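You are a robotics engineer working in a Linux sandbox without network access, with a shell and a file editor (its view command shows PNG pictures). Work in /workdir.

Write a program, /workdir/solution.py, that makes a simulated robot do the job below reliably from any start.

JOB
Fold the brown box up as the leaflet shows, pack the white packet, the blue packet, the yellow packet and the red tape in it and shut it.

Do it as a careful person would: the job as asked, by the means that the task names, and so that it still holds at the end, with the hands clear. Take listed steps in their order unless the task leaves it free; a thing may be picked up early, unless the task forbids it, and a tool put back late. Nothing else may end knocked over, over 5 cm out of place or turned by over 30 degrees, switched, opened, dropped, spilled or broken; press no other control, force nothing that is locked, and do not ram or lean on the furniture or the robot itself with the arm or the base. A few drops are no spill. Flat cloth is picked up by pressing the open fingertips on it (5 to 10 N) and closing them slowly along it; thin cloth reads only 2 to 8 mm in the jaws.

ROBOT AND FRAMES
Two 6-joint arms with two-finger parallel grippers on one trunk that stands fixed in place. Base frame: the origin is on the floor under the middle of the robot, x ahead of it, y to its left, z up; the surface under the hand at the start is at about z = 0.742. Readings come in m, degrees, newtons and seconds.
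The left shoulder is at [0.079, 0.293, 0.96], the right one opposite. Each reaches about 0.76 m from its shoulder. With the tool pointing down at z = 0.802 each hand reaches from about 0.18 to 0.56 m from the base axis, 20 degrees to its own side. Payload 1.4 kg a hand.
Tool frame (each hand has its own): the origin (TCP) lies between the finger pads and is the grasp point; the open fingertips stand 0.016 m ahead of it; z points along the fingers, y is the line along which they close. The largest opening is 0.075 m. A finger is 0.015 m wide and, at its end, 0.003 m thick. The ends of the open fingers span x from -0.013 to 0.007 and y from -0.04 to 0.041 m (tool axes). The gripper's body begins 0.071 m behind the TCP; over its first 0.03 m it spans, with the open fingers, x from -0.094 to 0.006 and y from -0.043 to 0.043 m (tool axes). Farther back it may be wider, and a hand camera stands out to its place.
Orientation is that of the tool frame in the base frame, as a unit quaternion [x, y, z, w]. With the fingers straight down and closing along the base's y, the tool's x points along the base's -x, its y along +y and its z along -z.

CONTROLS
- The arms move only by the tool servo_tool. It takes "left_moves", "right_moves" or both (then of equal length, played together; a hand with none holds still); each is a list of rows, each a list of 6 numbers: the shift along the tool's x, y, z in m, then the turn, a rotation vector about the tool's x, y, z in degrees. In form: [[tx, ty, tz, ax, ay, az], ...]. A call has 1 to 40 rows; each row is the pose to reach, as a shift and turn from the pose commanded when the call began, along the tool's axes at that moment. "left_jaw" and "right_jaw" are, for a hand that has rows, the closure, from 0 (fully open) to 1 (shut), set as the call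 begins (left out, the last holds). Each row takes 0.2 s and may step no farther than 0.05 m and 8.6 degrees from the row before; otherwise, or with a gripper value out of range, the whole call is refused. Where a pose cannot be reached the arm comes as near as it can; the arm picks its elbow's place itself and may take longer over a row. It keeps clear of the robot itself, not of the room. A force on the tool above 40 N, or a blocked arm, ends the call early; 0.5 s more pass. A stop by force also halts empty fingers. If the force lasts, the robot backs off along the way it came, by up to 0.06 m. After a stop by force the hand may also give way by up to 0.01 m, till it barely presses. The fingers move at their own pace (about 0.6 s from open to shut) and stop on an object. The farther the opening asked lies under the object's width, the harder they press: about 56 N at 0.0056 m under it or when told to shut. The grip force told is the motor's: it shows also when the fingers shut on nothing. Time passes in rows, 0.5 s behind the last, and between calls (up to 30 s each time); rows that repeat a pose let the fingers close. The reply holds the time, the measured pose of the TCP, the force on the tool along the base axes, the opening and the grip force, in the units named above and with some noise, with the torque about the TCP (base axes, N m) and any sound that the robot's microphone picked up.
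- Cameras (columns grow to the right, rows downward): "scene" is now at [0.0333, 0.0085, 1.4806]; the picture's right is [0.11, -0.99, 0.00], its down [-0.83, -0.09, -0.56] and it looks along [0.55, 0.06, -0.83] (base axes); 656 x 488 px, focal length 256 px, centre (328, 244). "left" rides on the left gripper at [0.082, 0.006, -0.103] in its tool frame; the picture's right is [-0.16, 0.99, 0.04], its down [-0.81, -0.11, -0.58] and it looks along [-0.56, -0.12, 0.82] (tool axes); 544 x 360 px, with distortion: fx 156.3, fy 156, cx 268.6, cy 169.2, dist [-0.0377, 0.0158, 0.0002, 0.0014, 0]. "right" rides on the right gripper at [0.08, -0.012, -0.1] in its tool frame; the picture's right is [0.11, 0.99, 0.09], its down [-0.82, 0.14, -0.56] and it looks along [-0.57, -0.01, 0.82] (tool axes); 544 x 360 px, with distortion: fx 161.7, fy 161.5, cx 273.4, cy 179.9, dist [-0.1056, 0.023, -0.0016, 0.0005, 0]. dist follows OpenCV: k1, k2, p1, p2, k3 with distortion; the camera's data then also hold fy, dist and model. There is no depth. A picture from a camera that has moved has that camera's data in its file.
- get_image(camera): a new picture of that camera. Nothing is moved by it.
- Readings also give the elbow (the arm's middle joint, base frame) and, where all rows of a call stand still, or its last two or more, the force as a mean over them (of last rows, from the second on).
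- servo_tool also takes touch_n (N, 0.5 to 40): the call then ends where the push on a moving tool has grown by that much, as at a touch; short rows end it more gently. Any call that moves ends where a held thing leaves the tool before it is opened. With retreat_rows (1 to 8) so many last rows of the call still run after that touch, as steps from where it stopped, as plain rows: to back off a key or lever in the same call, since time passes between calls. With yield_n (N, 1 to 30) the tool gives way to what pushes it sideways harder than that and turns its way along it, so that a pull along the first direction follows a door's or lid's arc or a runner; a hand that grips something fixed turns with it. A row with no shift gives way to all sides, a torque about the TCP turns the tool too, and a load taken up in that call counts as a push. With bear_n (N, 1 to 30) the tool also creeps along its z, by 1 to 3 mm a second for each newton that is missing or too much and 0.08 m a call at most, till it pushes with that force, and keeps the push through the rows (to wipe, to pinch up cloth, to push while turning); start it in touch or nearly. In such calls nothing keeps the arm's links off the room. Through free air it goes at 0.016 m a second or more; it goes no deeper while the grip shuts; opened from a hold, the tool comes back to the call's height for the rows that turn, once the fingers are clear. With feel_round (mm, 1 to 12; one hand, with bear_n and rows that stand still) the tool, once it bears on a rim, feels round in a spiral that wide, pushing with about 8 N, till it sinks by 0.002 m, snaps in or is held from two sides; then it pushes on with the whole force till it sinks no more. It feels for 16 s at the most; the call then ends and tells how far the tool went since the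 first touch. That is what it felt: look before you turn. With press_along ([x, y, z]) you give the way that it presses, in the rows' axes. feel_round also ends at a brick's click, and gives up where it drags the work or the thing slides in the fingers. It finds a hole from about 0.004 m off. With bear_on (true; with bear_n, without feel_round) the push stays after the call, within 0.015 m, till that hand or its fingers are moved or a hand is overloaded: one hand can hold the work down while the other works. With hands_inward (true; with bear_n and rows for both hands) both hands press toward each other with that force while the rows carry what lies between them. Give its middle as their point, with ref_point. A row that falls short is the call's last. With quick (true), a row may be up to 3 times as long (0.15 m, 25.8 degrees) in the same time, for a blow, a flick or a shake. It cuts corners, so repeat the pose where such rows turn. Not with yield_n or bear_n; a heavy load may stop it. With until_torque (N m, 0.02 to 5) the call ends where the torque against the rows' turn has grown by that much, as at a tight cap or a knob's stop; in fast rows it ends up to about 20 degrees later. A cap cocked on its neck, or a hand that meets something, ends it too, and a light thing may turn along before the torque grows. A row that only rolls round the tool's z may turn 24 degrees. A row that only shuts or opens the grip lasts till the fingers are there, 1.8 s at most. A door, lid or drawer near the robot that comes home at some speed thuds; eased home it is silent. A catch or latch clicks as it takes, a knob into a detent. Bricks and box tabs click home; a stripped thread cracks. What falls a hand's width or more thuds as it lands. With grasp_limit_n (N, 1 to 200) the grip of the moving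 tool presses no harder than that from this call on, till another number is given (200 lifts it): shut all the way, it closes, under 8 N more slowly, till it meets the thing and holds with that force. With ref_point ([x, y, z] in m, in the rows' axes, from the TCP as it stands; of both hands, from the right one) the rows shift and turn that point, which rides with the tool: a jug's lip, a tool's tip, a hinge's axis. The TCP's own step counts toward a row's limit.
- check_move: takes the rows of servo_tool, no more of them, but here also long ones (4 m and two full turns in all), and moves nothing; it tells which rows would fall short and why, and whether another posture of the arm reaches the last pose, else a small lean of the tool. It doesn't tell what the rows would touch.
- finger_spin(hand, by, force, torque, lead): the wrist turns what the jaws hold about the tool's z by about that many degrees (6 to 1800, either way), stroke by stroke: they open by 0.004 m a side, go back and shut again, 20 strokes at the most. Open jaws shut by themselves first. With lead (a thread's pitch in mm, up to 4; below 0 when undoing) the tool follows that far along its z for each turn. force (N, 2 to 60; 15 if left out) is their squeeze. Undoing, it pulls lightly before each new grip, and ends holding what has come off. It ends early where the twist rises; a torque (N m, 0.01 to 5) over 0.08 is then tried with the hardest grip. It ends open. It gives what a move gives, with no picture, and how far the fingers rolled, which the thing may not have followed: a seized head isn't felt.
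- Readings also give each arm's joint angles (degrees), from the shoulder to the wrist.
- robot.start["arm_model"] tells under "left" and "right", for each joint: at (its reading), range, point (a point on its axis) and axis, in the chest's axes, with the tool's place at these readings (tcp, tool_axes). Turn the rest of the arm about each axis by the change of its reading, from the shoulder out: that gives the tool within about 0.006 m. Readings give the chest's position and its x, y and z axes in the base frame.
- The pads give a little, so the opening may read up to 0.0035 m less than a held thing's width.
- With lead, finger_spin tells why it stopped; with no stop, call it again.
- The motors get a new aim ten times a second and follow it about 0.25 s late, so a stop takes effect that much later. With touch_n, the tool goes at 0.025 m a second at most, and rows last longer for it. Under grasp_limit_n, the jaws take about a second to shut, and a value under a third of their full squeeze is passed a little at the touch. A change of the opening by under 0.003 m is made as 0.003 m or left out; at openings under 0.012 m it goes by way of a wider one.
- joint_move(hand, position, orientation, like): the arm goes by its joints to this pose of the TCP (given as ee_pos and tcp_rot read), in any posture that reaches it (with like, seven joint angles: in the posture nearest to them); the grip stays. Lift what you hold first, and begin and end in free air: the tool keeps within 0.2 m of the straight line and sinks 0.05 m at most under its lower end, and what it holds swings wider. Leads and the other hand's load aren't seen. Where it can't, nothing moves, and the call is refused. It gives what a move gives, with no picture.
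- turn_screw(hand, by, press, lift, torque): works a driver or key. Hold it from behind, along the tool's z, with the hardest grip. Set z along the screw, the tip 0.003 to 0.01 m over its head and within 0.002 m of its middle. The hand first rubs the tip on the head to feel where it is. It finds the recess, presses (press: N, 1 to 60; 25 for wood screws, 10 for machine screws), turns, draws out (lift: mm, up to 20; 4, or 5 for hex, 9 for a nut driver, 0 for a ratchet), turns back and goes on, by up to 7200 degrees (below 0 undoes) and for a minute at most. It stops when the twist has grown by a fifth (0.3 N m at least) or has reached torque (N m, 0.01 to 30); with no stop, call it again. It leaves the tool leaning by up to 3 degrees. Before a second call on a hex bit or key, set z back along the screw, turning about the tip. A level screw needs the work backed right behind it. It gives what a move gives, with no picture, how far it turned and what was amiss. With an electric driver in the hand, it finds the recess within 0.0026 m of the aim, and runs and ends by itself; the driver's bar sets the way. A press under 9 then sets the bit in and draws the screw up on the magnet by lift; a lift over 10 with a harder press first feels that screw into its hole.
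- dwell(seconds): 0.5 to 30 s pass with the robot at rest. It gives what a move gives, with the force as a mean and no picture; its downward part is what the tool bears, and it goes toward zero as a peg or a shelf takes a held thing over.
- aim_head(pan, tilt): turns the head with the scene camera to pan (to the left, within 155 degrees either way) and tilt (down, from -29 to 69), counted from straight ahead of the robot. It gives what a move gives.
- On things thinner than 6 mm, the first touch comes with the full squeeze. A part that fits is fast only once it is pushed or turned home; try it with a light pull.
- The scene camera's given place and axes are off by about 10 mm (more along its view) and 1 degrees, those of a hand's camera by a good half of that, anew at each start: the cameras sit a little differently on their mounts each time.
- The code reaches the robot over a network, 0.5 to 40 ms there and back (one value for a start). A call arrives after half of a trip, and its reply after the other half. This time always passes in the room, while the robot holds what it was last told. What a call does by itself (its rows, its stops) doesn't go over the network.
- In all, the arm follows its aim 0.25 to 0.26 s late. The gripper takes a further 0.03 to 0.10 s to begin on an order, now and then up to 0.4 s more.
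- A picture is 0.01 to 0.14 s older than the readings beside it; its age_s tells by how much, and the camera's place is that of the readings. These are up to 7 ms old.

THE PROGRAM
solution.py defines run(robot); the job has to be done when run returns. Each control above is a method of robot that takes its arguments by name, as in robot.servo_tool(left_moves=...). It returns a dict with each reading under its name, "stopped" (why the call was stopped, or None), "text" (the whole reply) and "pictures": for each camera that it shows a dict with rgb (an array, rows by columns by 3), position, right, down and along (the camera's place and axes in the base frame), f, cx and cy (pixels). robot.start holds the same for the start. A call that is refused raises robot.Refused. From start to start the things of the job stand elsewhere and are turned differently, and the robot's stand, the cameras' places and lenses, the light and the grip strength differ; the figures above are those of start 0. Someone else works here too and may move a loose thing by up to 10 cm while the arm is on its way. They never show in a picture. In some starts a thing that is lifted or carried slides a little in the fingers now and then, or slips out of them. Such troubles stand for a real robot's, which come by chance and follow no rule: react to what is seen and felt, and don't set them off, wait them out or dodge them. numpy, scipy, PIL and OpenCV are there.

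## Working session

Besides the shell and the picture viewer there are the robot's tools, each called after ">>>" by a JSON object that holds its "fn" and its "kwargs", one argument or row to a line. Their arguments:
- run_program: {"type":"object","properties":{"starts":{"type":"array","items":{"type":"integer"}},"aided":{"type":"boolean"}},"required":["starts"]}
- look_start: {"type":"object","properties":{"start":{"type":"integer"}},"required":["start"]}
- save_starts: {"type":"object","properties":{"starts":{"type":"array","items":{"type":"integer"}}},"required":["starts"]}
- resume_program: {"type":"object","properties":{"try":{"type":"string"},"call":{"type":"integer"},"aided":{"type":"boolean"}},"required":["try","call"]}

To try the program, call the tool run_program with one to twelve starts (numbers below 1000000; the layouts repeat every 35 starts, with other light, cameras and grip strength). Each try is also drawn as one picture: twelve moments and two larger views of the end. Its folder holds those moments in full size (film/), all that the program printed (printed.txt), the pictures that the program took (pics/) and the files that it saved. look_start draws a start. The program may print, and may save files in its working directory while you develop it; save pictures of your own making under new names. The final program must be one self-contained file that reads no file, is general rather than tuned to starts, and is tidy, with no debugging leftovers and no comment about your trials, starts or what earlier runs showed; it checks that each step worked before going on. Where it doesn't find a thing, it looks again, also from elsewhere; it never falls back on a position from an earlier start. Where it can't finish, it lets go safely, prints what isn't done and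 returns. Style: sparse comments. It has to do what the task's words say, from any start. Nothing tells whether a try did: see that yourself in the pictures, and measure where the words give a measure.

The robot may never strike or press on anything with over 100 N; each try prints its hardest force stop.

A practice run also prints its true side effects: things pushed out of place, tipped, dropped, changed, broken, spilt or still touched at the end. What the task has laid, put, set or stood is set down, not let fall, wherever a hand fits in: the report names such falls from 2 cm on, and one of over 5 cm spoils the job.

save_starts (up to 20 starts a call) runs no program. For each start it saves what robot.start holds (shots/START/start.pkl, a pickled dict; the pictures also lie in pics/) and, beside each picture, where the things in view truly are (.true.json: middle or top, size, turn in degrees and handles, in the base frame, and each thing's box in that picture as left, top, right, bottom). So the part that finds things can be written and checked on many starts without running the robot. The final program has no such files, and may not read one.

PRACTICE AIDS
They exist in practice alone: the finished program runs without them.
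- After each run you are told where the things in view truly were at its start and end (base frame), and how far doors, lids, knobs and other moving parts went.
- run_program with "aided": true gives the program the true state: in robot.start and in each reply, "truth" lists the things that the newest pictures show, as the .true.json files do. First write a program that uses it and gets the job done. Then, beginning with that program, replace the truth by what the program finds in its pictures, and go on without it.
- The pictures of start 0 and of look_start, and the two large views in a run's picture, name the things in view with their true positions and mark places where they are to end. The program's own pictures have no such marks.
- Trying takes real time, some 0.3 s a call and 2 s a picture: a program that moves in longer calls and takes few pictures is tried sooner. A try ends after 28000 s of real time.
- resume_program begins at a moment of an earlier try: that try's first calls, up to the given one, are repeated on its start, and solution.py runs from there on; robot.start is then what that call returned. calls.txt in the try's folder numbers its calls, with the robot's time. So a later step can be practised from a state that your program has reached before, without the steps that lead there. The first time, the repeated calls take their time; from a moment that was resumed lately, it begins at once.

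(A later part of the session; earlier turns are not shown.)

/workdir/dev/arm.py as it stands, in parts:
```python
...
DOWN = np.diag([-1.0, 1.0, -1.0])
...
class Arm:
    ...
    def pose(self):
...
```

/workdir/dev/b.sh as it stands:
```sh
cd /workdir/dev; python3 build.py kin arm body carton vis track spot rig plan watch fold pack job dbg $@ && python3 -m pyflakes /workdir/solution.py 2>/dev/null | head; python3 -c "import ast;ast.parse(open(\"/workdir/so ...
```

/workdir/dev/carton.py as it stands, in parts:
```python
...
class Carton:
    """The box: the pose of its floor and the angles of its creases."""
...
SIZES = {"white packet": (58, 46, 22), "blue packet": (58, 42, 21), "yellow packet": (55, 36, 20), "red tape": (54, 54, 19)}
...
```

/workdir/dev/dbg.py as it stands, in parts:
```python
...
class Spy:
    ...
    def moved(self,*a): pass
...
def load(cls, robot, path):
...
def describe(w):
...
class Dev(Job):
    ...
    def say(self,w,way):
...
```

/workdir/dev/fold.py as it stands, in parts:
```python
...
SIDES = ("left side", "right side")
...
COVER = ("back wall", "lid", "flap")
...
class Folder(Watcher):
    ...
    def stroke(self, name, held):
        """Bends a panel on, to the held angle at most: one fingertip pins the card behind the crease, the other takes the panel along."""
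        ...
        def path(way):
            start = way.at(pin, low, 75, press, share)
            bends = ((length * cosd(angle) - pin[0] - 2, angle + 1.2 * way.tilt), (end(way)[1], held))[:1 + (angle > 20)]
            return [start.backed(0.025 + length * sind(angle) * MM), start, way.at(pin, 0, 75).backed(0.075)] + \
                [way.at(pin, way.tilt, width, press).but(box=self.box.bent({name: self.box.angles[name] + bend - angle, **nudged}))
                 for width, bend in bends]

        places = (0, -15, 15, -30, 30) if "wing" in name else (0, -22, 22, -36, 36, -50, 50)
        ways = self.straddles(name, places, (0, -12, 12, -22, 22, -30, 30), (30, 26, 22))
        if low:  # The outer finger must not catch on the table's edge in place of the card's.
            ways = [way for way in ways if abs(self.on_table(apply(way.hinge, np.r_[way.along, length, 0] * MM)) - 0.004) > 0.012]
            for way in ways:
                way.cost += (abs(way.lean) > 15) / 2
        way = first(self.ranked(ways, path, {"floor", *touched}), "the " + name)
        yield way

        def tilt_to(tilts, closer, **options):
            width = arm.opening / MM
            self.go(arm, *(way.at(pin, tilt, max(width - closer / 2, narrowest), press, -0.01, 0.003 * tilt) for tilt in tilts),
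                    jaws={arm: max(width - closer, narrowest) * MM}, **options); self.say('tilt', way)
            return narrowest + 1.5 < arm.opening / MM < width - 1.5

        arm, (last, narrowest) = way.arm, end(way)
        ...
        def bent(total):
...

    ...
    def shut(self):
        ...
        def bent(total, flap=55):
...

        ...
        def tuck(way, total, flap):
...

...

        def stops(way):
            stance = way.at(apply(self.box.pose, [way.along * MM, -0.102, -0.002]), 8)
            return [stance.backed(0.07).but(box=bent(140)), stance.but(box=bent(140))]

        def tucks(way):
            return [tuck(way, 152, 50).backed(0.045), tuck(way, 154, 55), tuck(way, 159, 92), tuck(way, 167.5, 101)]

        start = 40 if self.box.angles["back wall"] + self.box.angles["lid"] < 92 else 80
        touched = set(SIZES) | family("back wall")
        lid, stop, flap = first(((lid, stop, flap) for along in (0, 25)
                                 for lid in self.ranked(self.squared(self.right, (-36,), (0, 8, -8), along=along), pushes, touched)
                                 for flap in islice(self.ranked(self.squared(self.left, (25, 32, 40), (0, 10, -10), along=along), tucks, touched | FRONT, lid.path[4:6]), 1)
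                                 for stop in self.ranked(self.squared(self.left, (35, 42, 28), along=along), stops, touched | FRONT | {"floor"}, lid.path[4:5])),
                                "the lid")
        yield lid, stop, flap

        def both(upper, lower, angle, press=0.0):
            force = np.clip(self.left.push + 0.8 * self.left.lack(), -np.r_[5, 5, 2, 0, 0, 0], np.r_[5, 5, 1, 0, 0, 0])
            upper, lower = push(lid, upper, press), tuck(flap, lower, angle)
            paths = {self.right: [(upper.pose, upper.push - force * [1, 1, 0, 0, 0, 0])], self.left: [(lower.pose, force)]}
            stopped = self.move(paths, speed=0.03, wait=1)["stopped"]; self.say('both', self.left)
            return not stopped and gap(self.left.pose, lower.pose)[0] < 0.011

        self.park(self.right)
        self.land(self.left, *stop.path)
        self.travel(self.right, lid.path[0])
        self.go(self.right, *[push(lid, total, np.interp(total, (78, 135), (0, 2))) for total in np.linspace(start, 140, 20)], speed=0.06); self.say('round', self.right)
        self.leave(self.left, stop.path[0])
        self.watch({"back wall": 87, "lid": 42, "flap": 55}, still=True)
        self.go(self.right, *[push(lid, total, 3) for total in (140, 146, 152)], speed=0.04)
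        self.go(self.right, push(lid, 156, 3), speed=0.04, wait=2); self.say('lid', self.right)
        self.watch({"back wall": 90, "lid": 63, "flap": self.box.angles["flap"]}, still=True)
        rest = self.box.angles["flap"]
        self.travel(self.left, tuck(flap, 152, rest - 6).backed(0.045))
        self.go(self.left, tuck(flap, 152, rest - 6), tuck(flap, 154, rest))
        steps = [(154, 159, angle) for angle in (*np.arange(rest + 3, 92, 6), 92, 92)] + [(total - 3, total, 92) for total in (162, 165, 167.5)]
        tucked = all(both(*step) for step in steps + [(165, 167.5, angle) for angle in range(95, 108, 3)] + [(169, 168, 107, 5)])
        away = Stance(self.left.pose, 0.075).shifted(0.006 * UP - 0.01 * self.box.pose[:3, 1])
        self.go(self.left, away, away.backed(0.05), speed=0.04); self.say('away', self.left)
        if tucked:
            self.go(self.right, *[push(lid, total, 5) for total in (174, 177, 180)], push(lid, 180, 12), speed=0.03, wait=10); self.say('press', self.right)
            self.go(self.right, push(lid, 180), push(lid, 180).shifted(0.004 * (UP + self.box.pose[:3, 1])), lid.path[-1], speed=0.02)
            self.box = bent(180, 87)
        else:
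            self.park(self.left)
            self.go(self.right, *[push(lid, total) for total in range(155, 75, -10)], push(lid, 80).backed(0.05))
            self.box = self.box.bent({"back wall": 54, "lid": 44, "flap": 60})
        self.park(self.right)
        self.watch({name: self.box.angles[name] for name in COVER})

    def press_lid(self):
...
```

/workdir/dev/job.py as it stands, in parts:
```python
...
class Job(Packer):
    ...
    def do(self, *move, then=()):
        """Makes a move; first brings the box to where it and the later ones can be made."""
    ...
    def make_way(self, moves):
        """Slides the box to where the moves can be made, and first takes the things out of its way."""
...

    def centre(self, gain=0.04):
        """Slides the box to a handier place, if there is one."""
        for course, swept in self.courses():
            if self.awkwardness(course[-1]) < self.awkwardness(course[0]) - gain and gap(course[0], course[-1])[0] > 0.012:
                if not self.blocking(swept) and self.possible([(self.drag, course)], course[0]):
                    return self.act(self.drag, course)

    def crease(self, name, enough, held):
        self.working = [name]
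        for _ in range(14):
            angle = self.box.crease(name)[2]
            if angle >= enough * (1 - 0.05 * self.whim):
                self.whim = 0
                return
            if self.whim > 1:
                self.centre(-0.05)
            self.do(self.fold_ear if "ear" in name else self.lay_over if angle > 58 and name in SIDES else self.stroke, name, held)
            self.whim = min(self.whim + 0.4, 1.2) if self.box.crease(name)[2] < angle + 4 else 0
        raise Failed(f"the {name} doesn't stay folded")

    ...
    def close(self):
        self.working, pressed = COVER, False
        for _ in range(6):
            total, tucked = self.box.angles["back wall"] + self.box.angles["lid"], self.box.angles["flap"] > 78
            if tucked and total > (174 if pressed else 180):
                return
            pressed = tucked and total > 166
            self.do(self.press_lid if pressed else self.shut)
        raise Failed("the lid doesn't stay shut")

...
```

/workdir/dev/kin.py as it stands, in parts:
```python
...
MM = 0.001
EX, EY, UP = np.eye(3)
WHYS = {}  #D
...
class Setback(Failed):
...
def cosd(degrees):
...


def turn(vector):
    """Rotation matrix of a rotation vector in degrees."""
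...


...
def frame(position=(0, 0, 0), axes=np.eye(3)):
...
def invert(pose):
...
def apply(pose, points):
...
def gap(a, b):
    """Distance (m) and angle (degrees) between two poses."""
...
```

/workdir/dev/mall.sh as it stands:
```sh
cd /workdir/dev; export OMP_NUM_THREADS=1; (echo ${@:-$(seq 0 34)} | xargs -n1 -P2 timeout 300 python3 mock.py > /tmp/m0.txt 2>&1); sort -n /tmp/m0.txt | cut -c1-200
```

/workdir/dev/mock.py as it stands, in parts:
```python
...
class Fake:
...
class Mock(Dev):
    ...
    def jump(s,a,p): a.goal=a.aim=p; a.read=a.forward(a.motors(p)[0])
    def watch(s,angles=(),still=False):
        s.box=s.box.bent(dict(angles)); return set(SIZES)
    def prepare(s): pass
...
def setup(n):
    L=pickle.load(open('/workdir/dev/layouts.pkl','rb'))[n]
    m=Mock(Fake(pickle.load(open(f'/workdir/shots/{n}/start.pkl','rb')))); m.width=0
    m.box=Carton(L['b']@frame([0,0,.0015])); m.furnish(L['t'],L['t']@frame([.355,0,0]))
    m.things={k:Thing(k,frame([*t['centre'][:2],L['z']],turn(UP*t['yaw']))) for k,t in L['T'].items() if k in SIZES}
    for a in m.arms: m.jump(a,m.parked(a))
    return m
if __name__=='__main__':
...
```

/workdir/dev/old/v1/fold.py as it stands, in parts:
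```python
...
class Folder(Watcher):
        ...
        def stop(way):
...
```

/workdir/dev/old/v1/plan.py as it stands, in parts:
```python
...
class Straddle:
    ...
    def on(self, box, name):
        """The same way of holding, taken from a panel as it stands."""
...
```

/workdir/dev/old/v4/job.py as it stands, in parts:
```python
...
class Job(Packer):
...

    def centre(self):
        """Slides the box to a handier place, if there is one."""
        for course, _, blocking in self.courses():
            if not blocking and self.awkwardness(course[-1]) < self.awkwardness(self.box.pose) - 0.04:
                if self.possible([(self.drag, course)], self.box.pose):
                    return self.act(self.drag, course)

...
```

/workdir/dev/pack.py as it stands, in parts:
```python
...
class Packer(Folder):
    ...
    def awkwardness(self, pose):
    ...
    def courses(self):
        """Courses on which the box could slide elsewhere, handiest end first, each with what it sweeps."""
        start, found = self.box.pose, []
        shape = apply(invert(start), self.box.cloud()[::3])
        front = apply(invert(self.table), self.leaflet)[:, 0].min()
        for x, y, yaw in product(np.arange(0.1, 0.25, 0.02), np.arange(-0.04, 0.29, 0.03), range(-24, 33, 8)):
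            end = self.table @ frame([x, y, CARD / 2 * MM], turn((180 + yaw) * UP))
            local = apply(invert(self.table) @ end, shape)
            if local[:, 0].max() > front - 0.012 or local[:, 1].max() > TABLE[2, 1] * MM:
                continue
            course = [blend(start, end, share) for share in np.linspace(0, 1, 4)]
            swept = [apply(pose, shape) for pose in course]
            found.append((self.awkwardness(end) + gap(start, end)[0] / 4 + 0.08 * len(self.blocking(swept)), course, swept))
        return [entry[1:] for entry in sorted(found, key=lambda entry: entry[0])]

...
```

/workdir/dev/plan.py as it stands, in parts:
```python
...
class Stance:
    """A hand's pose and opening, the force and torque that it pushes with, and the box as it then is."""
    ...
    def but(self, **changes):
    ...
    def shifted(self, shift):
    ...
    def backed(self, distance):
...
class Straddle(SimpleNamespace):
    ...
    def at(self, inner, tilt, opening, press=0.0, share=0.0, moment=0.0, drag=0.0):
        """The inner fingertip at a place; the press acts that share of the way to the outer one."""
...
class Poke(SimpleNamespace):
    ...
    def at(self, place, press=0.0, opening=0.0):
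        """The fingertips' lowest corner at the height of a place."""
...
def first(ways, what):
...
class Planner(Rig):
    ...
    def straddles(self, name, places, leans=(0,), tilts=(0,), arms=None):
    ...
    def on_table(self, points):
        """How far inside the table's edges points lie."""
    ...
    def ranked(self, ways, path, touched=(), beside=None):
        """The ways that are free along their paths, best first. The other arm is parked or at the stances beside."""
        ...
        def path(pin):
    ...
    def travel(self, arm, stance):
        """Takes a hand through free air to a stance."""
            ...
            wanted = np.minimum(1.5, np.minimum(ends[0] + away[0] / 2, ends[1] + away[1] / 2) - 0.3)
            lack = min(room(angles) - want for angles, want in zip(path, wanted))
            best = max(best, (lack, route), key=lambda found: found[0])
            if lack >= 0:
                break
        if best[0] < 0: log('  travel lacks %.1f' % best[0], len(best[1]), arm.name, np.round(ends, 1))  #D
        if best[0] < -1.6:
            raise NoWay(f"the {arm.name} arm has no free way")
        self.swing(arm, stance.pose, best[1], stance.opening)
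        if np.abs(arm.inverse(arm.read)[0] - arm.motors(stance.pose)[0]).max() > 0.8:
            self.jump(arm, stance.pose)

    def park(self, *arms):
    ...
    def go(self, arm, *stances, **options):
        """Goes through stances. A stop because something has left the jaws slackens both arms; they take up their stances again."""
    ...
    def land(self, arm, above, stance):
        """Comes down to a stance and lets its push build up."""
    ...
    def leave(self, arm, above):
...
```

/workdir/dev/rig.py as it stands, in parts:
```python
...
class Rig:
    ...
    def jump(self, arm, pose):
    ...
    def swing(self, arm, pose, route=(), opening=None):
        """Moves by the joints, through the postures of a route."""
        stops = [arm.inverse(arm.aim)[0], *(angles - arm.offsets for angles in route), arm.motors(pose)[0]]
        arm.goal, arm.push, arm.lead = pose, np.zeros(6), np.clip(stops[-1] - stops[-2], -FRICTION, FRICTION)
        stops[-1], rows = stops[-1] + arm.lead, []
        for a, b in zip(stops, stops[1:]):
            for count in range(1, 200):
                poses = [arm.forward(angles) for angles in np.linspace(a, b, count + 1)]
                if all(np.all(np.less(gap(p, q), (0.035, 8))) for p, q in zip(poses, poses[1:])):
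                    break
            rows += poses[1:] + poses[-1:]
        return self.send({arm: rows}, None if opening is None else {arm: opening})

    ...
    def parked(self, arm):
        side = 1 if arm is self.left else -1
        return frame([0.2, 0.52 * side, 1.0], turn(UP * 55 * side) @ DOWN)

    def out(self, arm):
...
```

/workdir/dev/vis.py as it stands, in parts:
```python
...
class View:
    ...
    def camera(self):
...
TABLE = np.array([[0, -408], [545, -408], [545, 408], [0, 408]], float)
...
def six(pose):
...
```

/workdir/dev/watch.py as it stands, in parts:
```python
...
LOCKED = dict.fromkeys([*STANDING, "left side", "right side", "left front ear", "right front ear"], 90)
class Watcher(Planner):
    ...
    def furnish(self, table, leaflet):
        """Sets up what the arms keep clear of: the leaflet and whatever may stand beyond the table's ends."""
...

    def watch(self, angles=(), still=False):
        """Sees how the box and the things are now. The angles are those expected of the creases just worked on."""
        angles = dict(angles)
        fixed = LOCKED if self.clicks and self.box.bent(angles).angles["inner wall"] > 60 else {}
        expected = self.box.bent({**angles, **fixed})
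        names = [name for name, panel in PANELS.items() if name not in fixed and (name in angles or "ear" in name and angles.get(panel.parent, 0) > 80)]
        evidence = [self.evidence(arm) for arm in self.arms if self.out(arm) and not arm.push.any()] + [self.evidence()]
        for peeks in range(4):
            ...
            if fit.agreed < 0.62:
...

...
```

```bash
cd /workdir/dev; mkdir -p old/v6; cp *.py old/v6/; cat > ed.py <<'E'
def sub(f,*pairs):
    s=open(f).read()
    for a,b in zip(pairs[::2],pairs[1::2]):
        assert s.count(a)==1,(f,s.count(a),a)
        s=s.replace(a,b)
    open(f,'w').write(s)
E
python3 - <<'E'
from ed import sub
sub('rig.py','''                if all(np.all(np.less(gap(p, q), (0.035, 8))) for p, q in zip(poses, poses[1:])):
''','''                if all(np.all(np.less(gap(p, q), (0.035, 8))) and min(p[2, 3], 0.9) - q[2, 3] < 0.013 for p, q in zip(poses, poses[1:])):
''','''"""Moves by the joints, through the postures of a route."""''','''"""Moves by the joints, through the postures of a route. Near the table the hand sinks only slowly."""''',
'turn(UP * 55 * side) @ DOWN','turn(UP * 55 * side) @ turn(-7 * EY) @ DOWN')
sub('plan.py','''        self.swing(arm, stance.pose, best[1], stance.opening)
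''','''        if self.swing(arm, stance.pose, best[1], stance.opening)["stopped"]:
            raise Setback(f"the {arm.name} arm met something on its way")
''')
sub('fold.py','''        ways = self.straddles(name, places, (0, -12, 12, -22, 22, -30, 30), (30, 26, 22))
        if low:  # The outer finger must not catch on the table's edge in place of the card's.
            ways = [way for way in ways if abs(self.on_table(apply(way.hinge, np.r_[way.along, length, 0] * MM)) - 0.004) > 0.012]
            for way in ways:
                way.cost += (abs(way.lean) > 15) / 2
''','''        ways = self.straddles(name, places, (0, -12, 12, -22, 22, -30, 30), (30, 26, 22, 18)[:4 if low else 3])
        for way in ways if low else ():
            # The outer pad has to meet the card's edge, not the table's, and does so badly if the hand leans away from its camera.
            way.cost += 1.5 * (abs(self.on_table(apply(way.hinge, np.r_[way.along, length, 0] * MM)) - 0.004) < 0.012)
            way.cost += (abs(way.lean) > 15) / 2 + 1.5 * (way.lean * cosd(way.flip) > 0)
''','''            stance = way.at(apply(self.box.pose, [way.along * MM, -0.102, -0.002]), 8)
            return [stance.backed(0.07).but(box=bent(140)), stance.but(box=bent(140))]
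''','''            stance = way.at(apply(self.box.pose, [way.along * MM, -0.102, -0.002]), 8).but(box=bent(140))
            aside = stance.backed(0.07).shifted(0.04 * (UP - self.box.pose[:3, 1]))
            return [stance.backed(0.07), stance, aside.but(opening=0.075, box=bent(160, 45))]
''','''        start = 40 if self.box.angles["back wall"] + self.box.angles["lid"] < 92 else 80
''','''        now = self.box.angles["back wall"] + self.box.angles["lid"]
        start = 40 if now < 92 else 80
''','''        self.land(self.left, *stop.path)
        self.travel(self.right, lid.path[0])
''','''        if now < 132:
            self.land(self.left, *stop.path[:2])
        else:
            self.travel(self.left, stop.path[2])
        self.travel(self.right, lid.path[0])
''','''        self.leave(self.left, stop.path[0])
        self.watch({"back wall": 87, "lid": 42, "flap": 55}, still=True)
''','''        if now < 132:
            self.leave(self.left, stop.path[0])
            self.go(self.left, stop.path[2])
        self.watch({"lid": max(45, now - 89), "flap": self.box.angles["flap"]}, True, {"back wall": 89})
''','''        self.watch({"back wall": 90, "lid": 63, "flap": self.box.angles["flap"]}, still=True)
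        rest = self.box.angles["flap"]
        self.travel(self.left, tuck(flap, 152, rest - 6).backed(0.045))
        self.go(self.left, tuck(flap, 152, rest - 6), tuck(flap, 154, rest))
        steps = [(154, 159, angle) for angle in (*np.arange(rest + 3, 92, 6), 92, 92)] + [(total - 3, total, 92) for total in (162, 165, 167.5)]
        tucked = all(both(*step) for step in steps + [(165, 167.5, angle) for angle in range(95, 108, 3)] + [(169, 168, 107, 5)])
        away = Stance(self.left.pose, 0.075).shifted(0.006 * UP - 0.01 * self.box.pose[:3, 1])
        self.go(self.left, away, away.backed(0.05), speed=0.04); self.say('away', self.left)
        if tucked:
''','''        self.watch({"lid": 68, "flap": self.box.angles["flap"]}, True, {"back wall": 90})
        if self.box.angles["lid"] > 58 and tuck_in(self.box.angles["flap"]):
''','''            return not stopped and gap(self.left.pose, lower.pose)[0] < 0.011

''','''            return not stopped and gap(self.left.pose, lower.pose)[0] < 0.011

        def tuck_in(rest):
            """The fingertip bends the flap past the front wall and, by its friction, draws it down behind it."""
            self.travel(self.left, tuck(flap, 152, rest - 6).backed(0.045))
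            self.go(self.left, tuck(flap, 152, rest - 6), tuck(flap, 154, rest))
            press = np.interp(rest, (60, 80), (1, 4))
            steps = [(154, 159, angle) for angle in (*np.arange(rest + 3, 90, 6), 92)] + [(156, 161, 97), (158, 162, 101), (159, 163, 104), (159, 163, 106)]
            done = all(both(*step) for step in steps + [(total - 3, total, 107, press) for total in (165, 166.5, 167.5)] + [(169, 168, 107, 5)])
            away = Stance(self.left.pose, 0.075).shifted(0.006 * UP - 0.01 * self.box.pose[:3, 1])
            self.go(self.left, away, away.backed(0.05), speed=0.04); self.say('away', self.left)
            return done

''','''            self.box = self.box.bent({"back wall": 54, "lid": 44, "flap": 60})
        self.park(self.right)
''','''            self.box = self.box.bent({"back wall": 54, "lid": 44, "flap": 60})
        self.watch({name: self.box.angles[name] for name in COVER}, still=True)
        self.park(self.right)
''')
sub('watch.py','''    def watch(self, angles=(), still=False):
        """Sees how the box and the things are now. The angles are those expected of the creases just worked on."""
        angles = dict(angles)
        fixed = LOCKED if self.clicks and self.box.bent(angles).angles["inner wall"] > 60 else {}
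''','''    def watch(self, angles=(), still=False, fixed=()):
        """Sees how the box and the things are now. The angles are those expected of the creases just worked on; the fixed ones are known."""
        angles, fixed = dict(angles), dict(fixed)
        if self.clicks and self.box.bent(angles).angles["inner wall"] > 60:
            fixed.update(LOCKED)
''')
sub('job.py','''        for _ in range(6):
            total, tucked = self.box.angles["back wall"] + self.box.angles["lid"], self.box.angles["flap"] > 78
            if tucked and total > (174 if pressed else 180):
                return
            pressed = tucked and total > 166
            self.do(self.press_lid if pressed else self.shut)
''','''        for left in range(8, -1, -1):
            total = self.box.angles["back wall"] + self.box.angles["lid"]
            tucked = self.box.angles["flap"] > (45 if total > 174 else 78)
            if tucked and total > (174 if pressed else 179):
                return
            pressed = tucked and total > 166
            if left:
                self.do(self.press_lid if pressed else self.shut)
''')
sub('mock.py','''    def watch(s,angles=(),still=False):
        s.box=s.box.bent(dict(angles)); return set(SIZES)''','''    def watch(s,angles=(),still=False,fixed=()):
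        s.box=s.box.bent({**dict(angles),**dict(fixed)}); return set(SIZES)''',
'''    L=pickle.load(open('/workdir/dev/layouts.pkl','rb'))[n]
''','''    R=np.random.default_rng(n); noisy=n>34; n%=35
    L=pickle.load(open('/workdir/dev/layouts.pkl','rb'))[n]
''','''    for a in m.arms: m.jump(a,m.parked(a))
''','''    if noisy:
        W=frame(R.uniform(-1,1,3)*[.012,.012,.01],turn(UP*R.normal()))
        m.box=Carton(W@m.box.pose); m.things={k:t.moved(W) for k,t in m.things.items()}
        m.furnish(W@m.table@frame(R.normal(size=3)*[.003,.003,0]),W@m.table@frame([.355+R.normal()*.003,0,0]))
        for a in m.arms: a.offsets=R.normal(size=6)*[.4,.7,.7,1.2,1.2,3.5]; a.shift=R.normal(size=3)*.003
    for a in m.arms: m.jump(a,m.parked(a))
''')
E
for s in 175 177 181 189 196 197 200 206; do head -3 ../runs/101_start$s/log.txt | tail -1; done; python3 - <<'E'
from dbg import *
L=pickle.load(open('layouts.pkl','rb'))
for s in (175,177,181,189,196,197,200,206):
    import glob
    f=sorted(glob.glob(f'../runs/101_start{s}/rec/*'),key=lambda p:int(p.split('/')[-1][:-4]))[0]
    c,d,arms,k=pickle.load(open(f,'rb'))['state']
    print(s,six(L[s%35]['t'])[[0,1,2,5]],six(L[s%35]['b'])[[0,1,2,5]],six(d['box'][0])[[0,1,2,5]],[a['shift']*1000 for a in arms])
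E
```

```text
table 0.92 0.60 [ 339.5 -192.7  741.9    0.     0.     4.6] [356.6  -1.7   0.    0.    0.   -0.3]
table 0.89 0.47 [ 188.3 -211.5  731.5    0.     0.    -6.8] [357.    1.1   0.    0.    0.    0.7]
table 0.88 0.61 [ 353.5 -211.3  744.3    0.     0.    -4.3] [353.5  -0.5   0.    0.    0.   -0.3]
table 0.88 0.56 [ 227.2 -160.8  745.8    0.     0.     6.8] [352.4  -0.5   0.    0.    0.    0.3]
table 0.97 0.63 [ 212.9 -103.4  746.9    0.     0.    -0.8] [352.9 -21.5   0.    0.    0.   -0.3]
table 0.89 0.67 [ 349.9 -132.2  733.3    0.     0.     5.9] [355.3   0.3   0.    0.    0.   -0.3]
table 0.88 0.62 [ 241.8 -137.   733.5    0.     0.     1.6] [352.4  -1.9   0.    0.    0.    0.2]
table 0.96 0.64 [ 211.1 -164.8  737.4    0.     0.    -4.2] [333.4 -44.6   0.    0.    0.   -1. ]
175 [ 342.1 -187.4  742.     4. ] [ 477. -112.  742. -168.] [ 475.8 -114.3  743.4 -168.2] [array([-3.7, -3.7, -0.7]), array([ 0.4,  1.9, -2. ])]
177 [ 193.2 -211.   731.    -7. ] [ 343. -131.  731.  160.] [ 341.7 -132.4  733.   160.2] [array([ 2.8,  1.9, -0.5]), array([ 4.4, -0.7, -1.3])]
181 [ 339.  -211.9  743.    -3.3] [ 527. -214.  743.  158.] [ 531.1 -213.9  745.8  157.9] [array([-1.5, -0.1,  0.2]), array([15.7,  2.5, -3.6])]
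189 [ 224.7 -152.2  746.     5.8] [ 387.  -88.  746. -165.] [ 387.8  -89.9  747.3 -164.7] [array([-11.1,  -2.5,  -0.8]), array([-2.6, -3.4, -1.6])]
196 [215.1 -92.8 748.   -1. ] [386. -63. 748. 173.] [383.5 -64.2 748.4 173.4] [array([-12.8,   4.4,  -1.1]), array([ 19.9,   4.8, -10.5])]
197 [ 348.5 -134.   733.     6. ] [ 511.  -81.  733. -163.] [ 512.1  -81.5  734.8 -162.6] [array([-3.3, -0.4,  0.2]), array([-3.6, -1. , -2.2])]
200 [ 244.2 -132.2  733.     1.3] [ 406. -119.  733. -171.] [ 403.5 -119.4  735.  -170.8] [array([-4.5,  2.2, -0.5]), array([11.8,  5. , -4.8])]
206 [ 212.2 -169.1  737.    -3.7] [ 369. -142.  737.  179.] [ 367.5 -144.7  738.9  179.1] [array([ 3.9, -6.4, -2.7]), array([-1.4, -1.6, -0.8])]
```

```bash
cd /workdir/dev; python3 - <<'E'
from ed import sub
sub('mock.py','R.uniform(-1,1,3)*[.012,.012,.01]','R.uniform(-1,1,3)*[.005,.005,.004]','a.shift=R.normal(size=3)*.003','a.shift=R.normal(size=3)*[.008,.004,.003]','R.normal(size=3)*[.003,.003,0]','R.normal(size=3)*[.004,.004,0]')
from dbg import *
L=pickle.load(open('layouts.pkl','rb'))
print(L[0].keys(),[k for k in L[0]['T'] if 'leaf' in k])
for n in range(35):
    if 'l' in L[n]: print(n,six(invert(L[n]['t'])@L[n]['l'])[[0,1,5]],end='; ')
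E
```

```text
dict_keys(['z', 'P', 'b', 'T', 'l', 't']) []
0 [327.2  -0.4  -1. ]; 1 [331.3  29.4  -0.7]; 2 [346.6   0.3   0.5]; 3 [343.9  23.7  -1. ]; 4 [365.    0.1   1. ]; 5 [394.7   2.6   0.2]; 6 [365.7  -0.4  -0.3]; 7 [357.1  -3.7  -0. ]; 8 [324.2   2.2  -0.3]; 9 [350.5   1.7  -0.7]; 10 [355.8  -5.6  -1.7]; 11 [354.1   1.7   0.5]; 12 [359.   -4.4   0.3]; 13 [300.9  -0.8  -0. ]; 14 [353.4  -2.6   1. ]; 15 [335.    5.4   0.3]; 16 [ 358.4 -212.1   -1.5]; 17 [348.2  -4.6  -1.3]; 18 [366.6   2.4   0. ]; 19 [342.4   2.5  -1.3]; 20 [350.4   4.9   0. ]; 21 [364.4 -27.5  -0.3]; 22 [346.7   5.9  -2.3]; 23 [345.   -1.3  -1. ]; 24 [365.1  -6.4   0.7]; 25 [358.5  -1.   -0.7]; 26 [357.5  -7.1  -1.7]; 27 [333.1   5.1   1.3]; 28 [353.2   4.4   0.2]; 29 [330.8  -3.6   0.5]; 30 [362.6  -2.   -1. ]; 31 [326.4 -43.   -0.7]; 32 [343.5  -1.3  -1. ]; 33 [359.5   0.8  -2.7]; 34 [355.   -4.   -0.7]; 
```

```bash
cd /workdir/dev; python3 - <<'E'
from ed import sub
sub('mock.py',"m.furnish(L['t'],L['t']@frame([.355,0,0]))","F={1:(355,29),3:(355,24),16:(358,-212),21:(353,-22),31:(333,-44)}.get(n,(355,0)); F=frame(np.r_[F,0]*MM); m.furnish(L['t'],L['t']@F)",
"W@m.table@frame([.355+R.normal()*.003,0,0])","W@m.table@F@frame([R.normal()*.003,0,0])")
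E
time bash mall.sh 35 70 66 49 60 41 51 52; grep -h 'stroke right wing' /tmp/mock/{35,66,49,60}/log.txt
```

```text
35 25s drags 3 carries 5 slides 0 lacks 0 ok
41 18s drags 2 carries 4 slides 1 lacks 0 ok
49 21s drags 1 carries 4 slides 1 lacks 0 ok
51 85s drags 6 carries 8 slides 0 lacks 2 ok
52 54s drags 3 carries 7 slides 1 lacks 1 ok
60 22s drags 2 carries 4 slides 0 lacks 0 ok
66 23s drags 2 carries 4 slides 0 lacks 0 ok
70 20s drags 2 carries 4 slides 1 lacks 0 ok
0 stroke right wing 165 r(0,0,0,30)1.0
0 stroke right wing 165 r(0,0,0,30)1.0
0 stroke right wing 165 r(0,0,0,30)1.0
0 stroke right wing 165 r(0,0,0,26)1.0
0 stroke right wing 165 r(0,0,0,26)1.0
0 stroke right wing 165 r(15,0,12,26)1.0
0 stroke right wing 165 r(15,0,0,30)1.0
0 stroke right wing 165 r(0,0,0,30)1.0
0 stroke right wing 165 r(0,0,0,30)1.0
0 stroke right wing 165 r(0,0,0,30)1.0
0 stroke right wing 165 r(30,0,0,30)0.2
0 stroke right wing 165 r(0,0,0,30)1.0
0 stroke right wing 165 r(0,0,0,30)1.0
0 stroke right wing 165 r(0,0,0,30)1.0
0 stroke right wing 165 r(0,0,0,30)1.0
0 stroke right wing 165 r(15,0,0,30)1.0
0 stroke right wing 165 r(0,0,0,30)1.0
0 stroke right wing 165 r(0,0,0,30)1.0
0 stroke right wing 165 r(0,0,0,30)1.0
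0 stroke right wing 165 r(0,0,0,30)1.0
real	2m31.457s
user	4m22.430s
sys	0m0.588s
```

```bash
cd /workdir/dev; cat > t1.py <<'E'
from mock import *
for p in sys.argv[2:]:
    s=load(Mock,None,p); s.robot=Fake(None); s.whim=0
    print(p,describe(next(s.stroke(sys.argv[1],165))),WHYS); WHYS.clear()
E
OMP_NUM_THREADS=1 python3 t1.py 'right wing' 101_start206/622 101_start206/544 101_start200/525 101_start189/526; OMP_NUM_THREADS=1 python3 t1.py 'left side' 101_start197/118 101_start181/123;  OMP_NUM_THREADS=1 python3 t1.py 'right side' 101_start175/41 101_start177/151; bash b.sh aided x2
```

```text
101_start206/622 r(30,0,0,30)0.7 {'reach': 38, 'table': 12, 'virtual': 26}
101_start206/544 r(30,0,12,26)1.0 {'reach': 197, 'virtual': 153, 'table': 9}
101_start200/525 r(0,0,12,26)1.0 {'reach': 168, 'virtual': 114, 'table': 5}
101_start189/526 r(30,0,0,30)0.5 {'reach': 66, 'table': 16, 'virtual': 50}
101_start197/118 r(50,180,30,30)0.9 {'reach': 335, 'table': 5}
101_start181/123 r(-36,0,22,30)0.7 {'reach': 673, 'table': 11}
101_start175/41 r(0,180,0,30)0.9 {'reach': 10, 'table': 10}
101_start177/151 l(-22,180,12,22)0.1 {'reach': 107, 'virtual': 66, 'table': 7}
```

```bash
cd /workdir/dev; python3 - <<'E'
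from ed import sub
sub('fold.py','''        way = first(self.ranked(ways, path, {"floor", *touched}), "the " + name)
''','''        way = first(self.ranked([way for way in ways if way.cost < 1.5 or not self.demand], path, {"floor", *touched}), "the " + name)
''')
sub('pack.py','''            if local[:, 0].max() > front - 0.012 or local[:, 1].max() > TABLE[2, 1] * MM:
''','''            if local[:, 0].max() > front - 0.012 or local[:, 1].max() > TABLE[2, 1] * MM or np.all(np.less(gap(start, end), (0.012, 5))):
''')
sub('job.py','''    def centre(self, gain=0.04):''','''    def centre(self):''',
'''            if self.awkwardness(course[-1]) < self.awkwardness(course[0]) - gain and gap(course[0], course[-1])[0] > 0.012:
''','''            if self.awkwardness(course[-1]) < self.awkwardness(course[0]) - 0.04:
''','''            if self.whim > 1:
                self.centre(-0.05)
            self.do(self.fold_ear if "ear" in name else self.lay_over if angle > 58 and name in SIDES else self.stroke, name, held)
''','''            move = self.fold_ear if "ear" in name else self.lay_over if angle > 58 and name in SIDES else self.stroke, name, held
            if self.whim > 0.7 and angle < 58:
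                self.make_way([move])
            self.do(*move)
''','for _ in range(14):\n            angle','for _ in range(18):\n            angle')
E
bash b.sh aided x2
```

```text
(no output)
```

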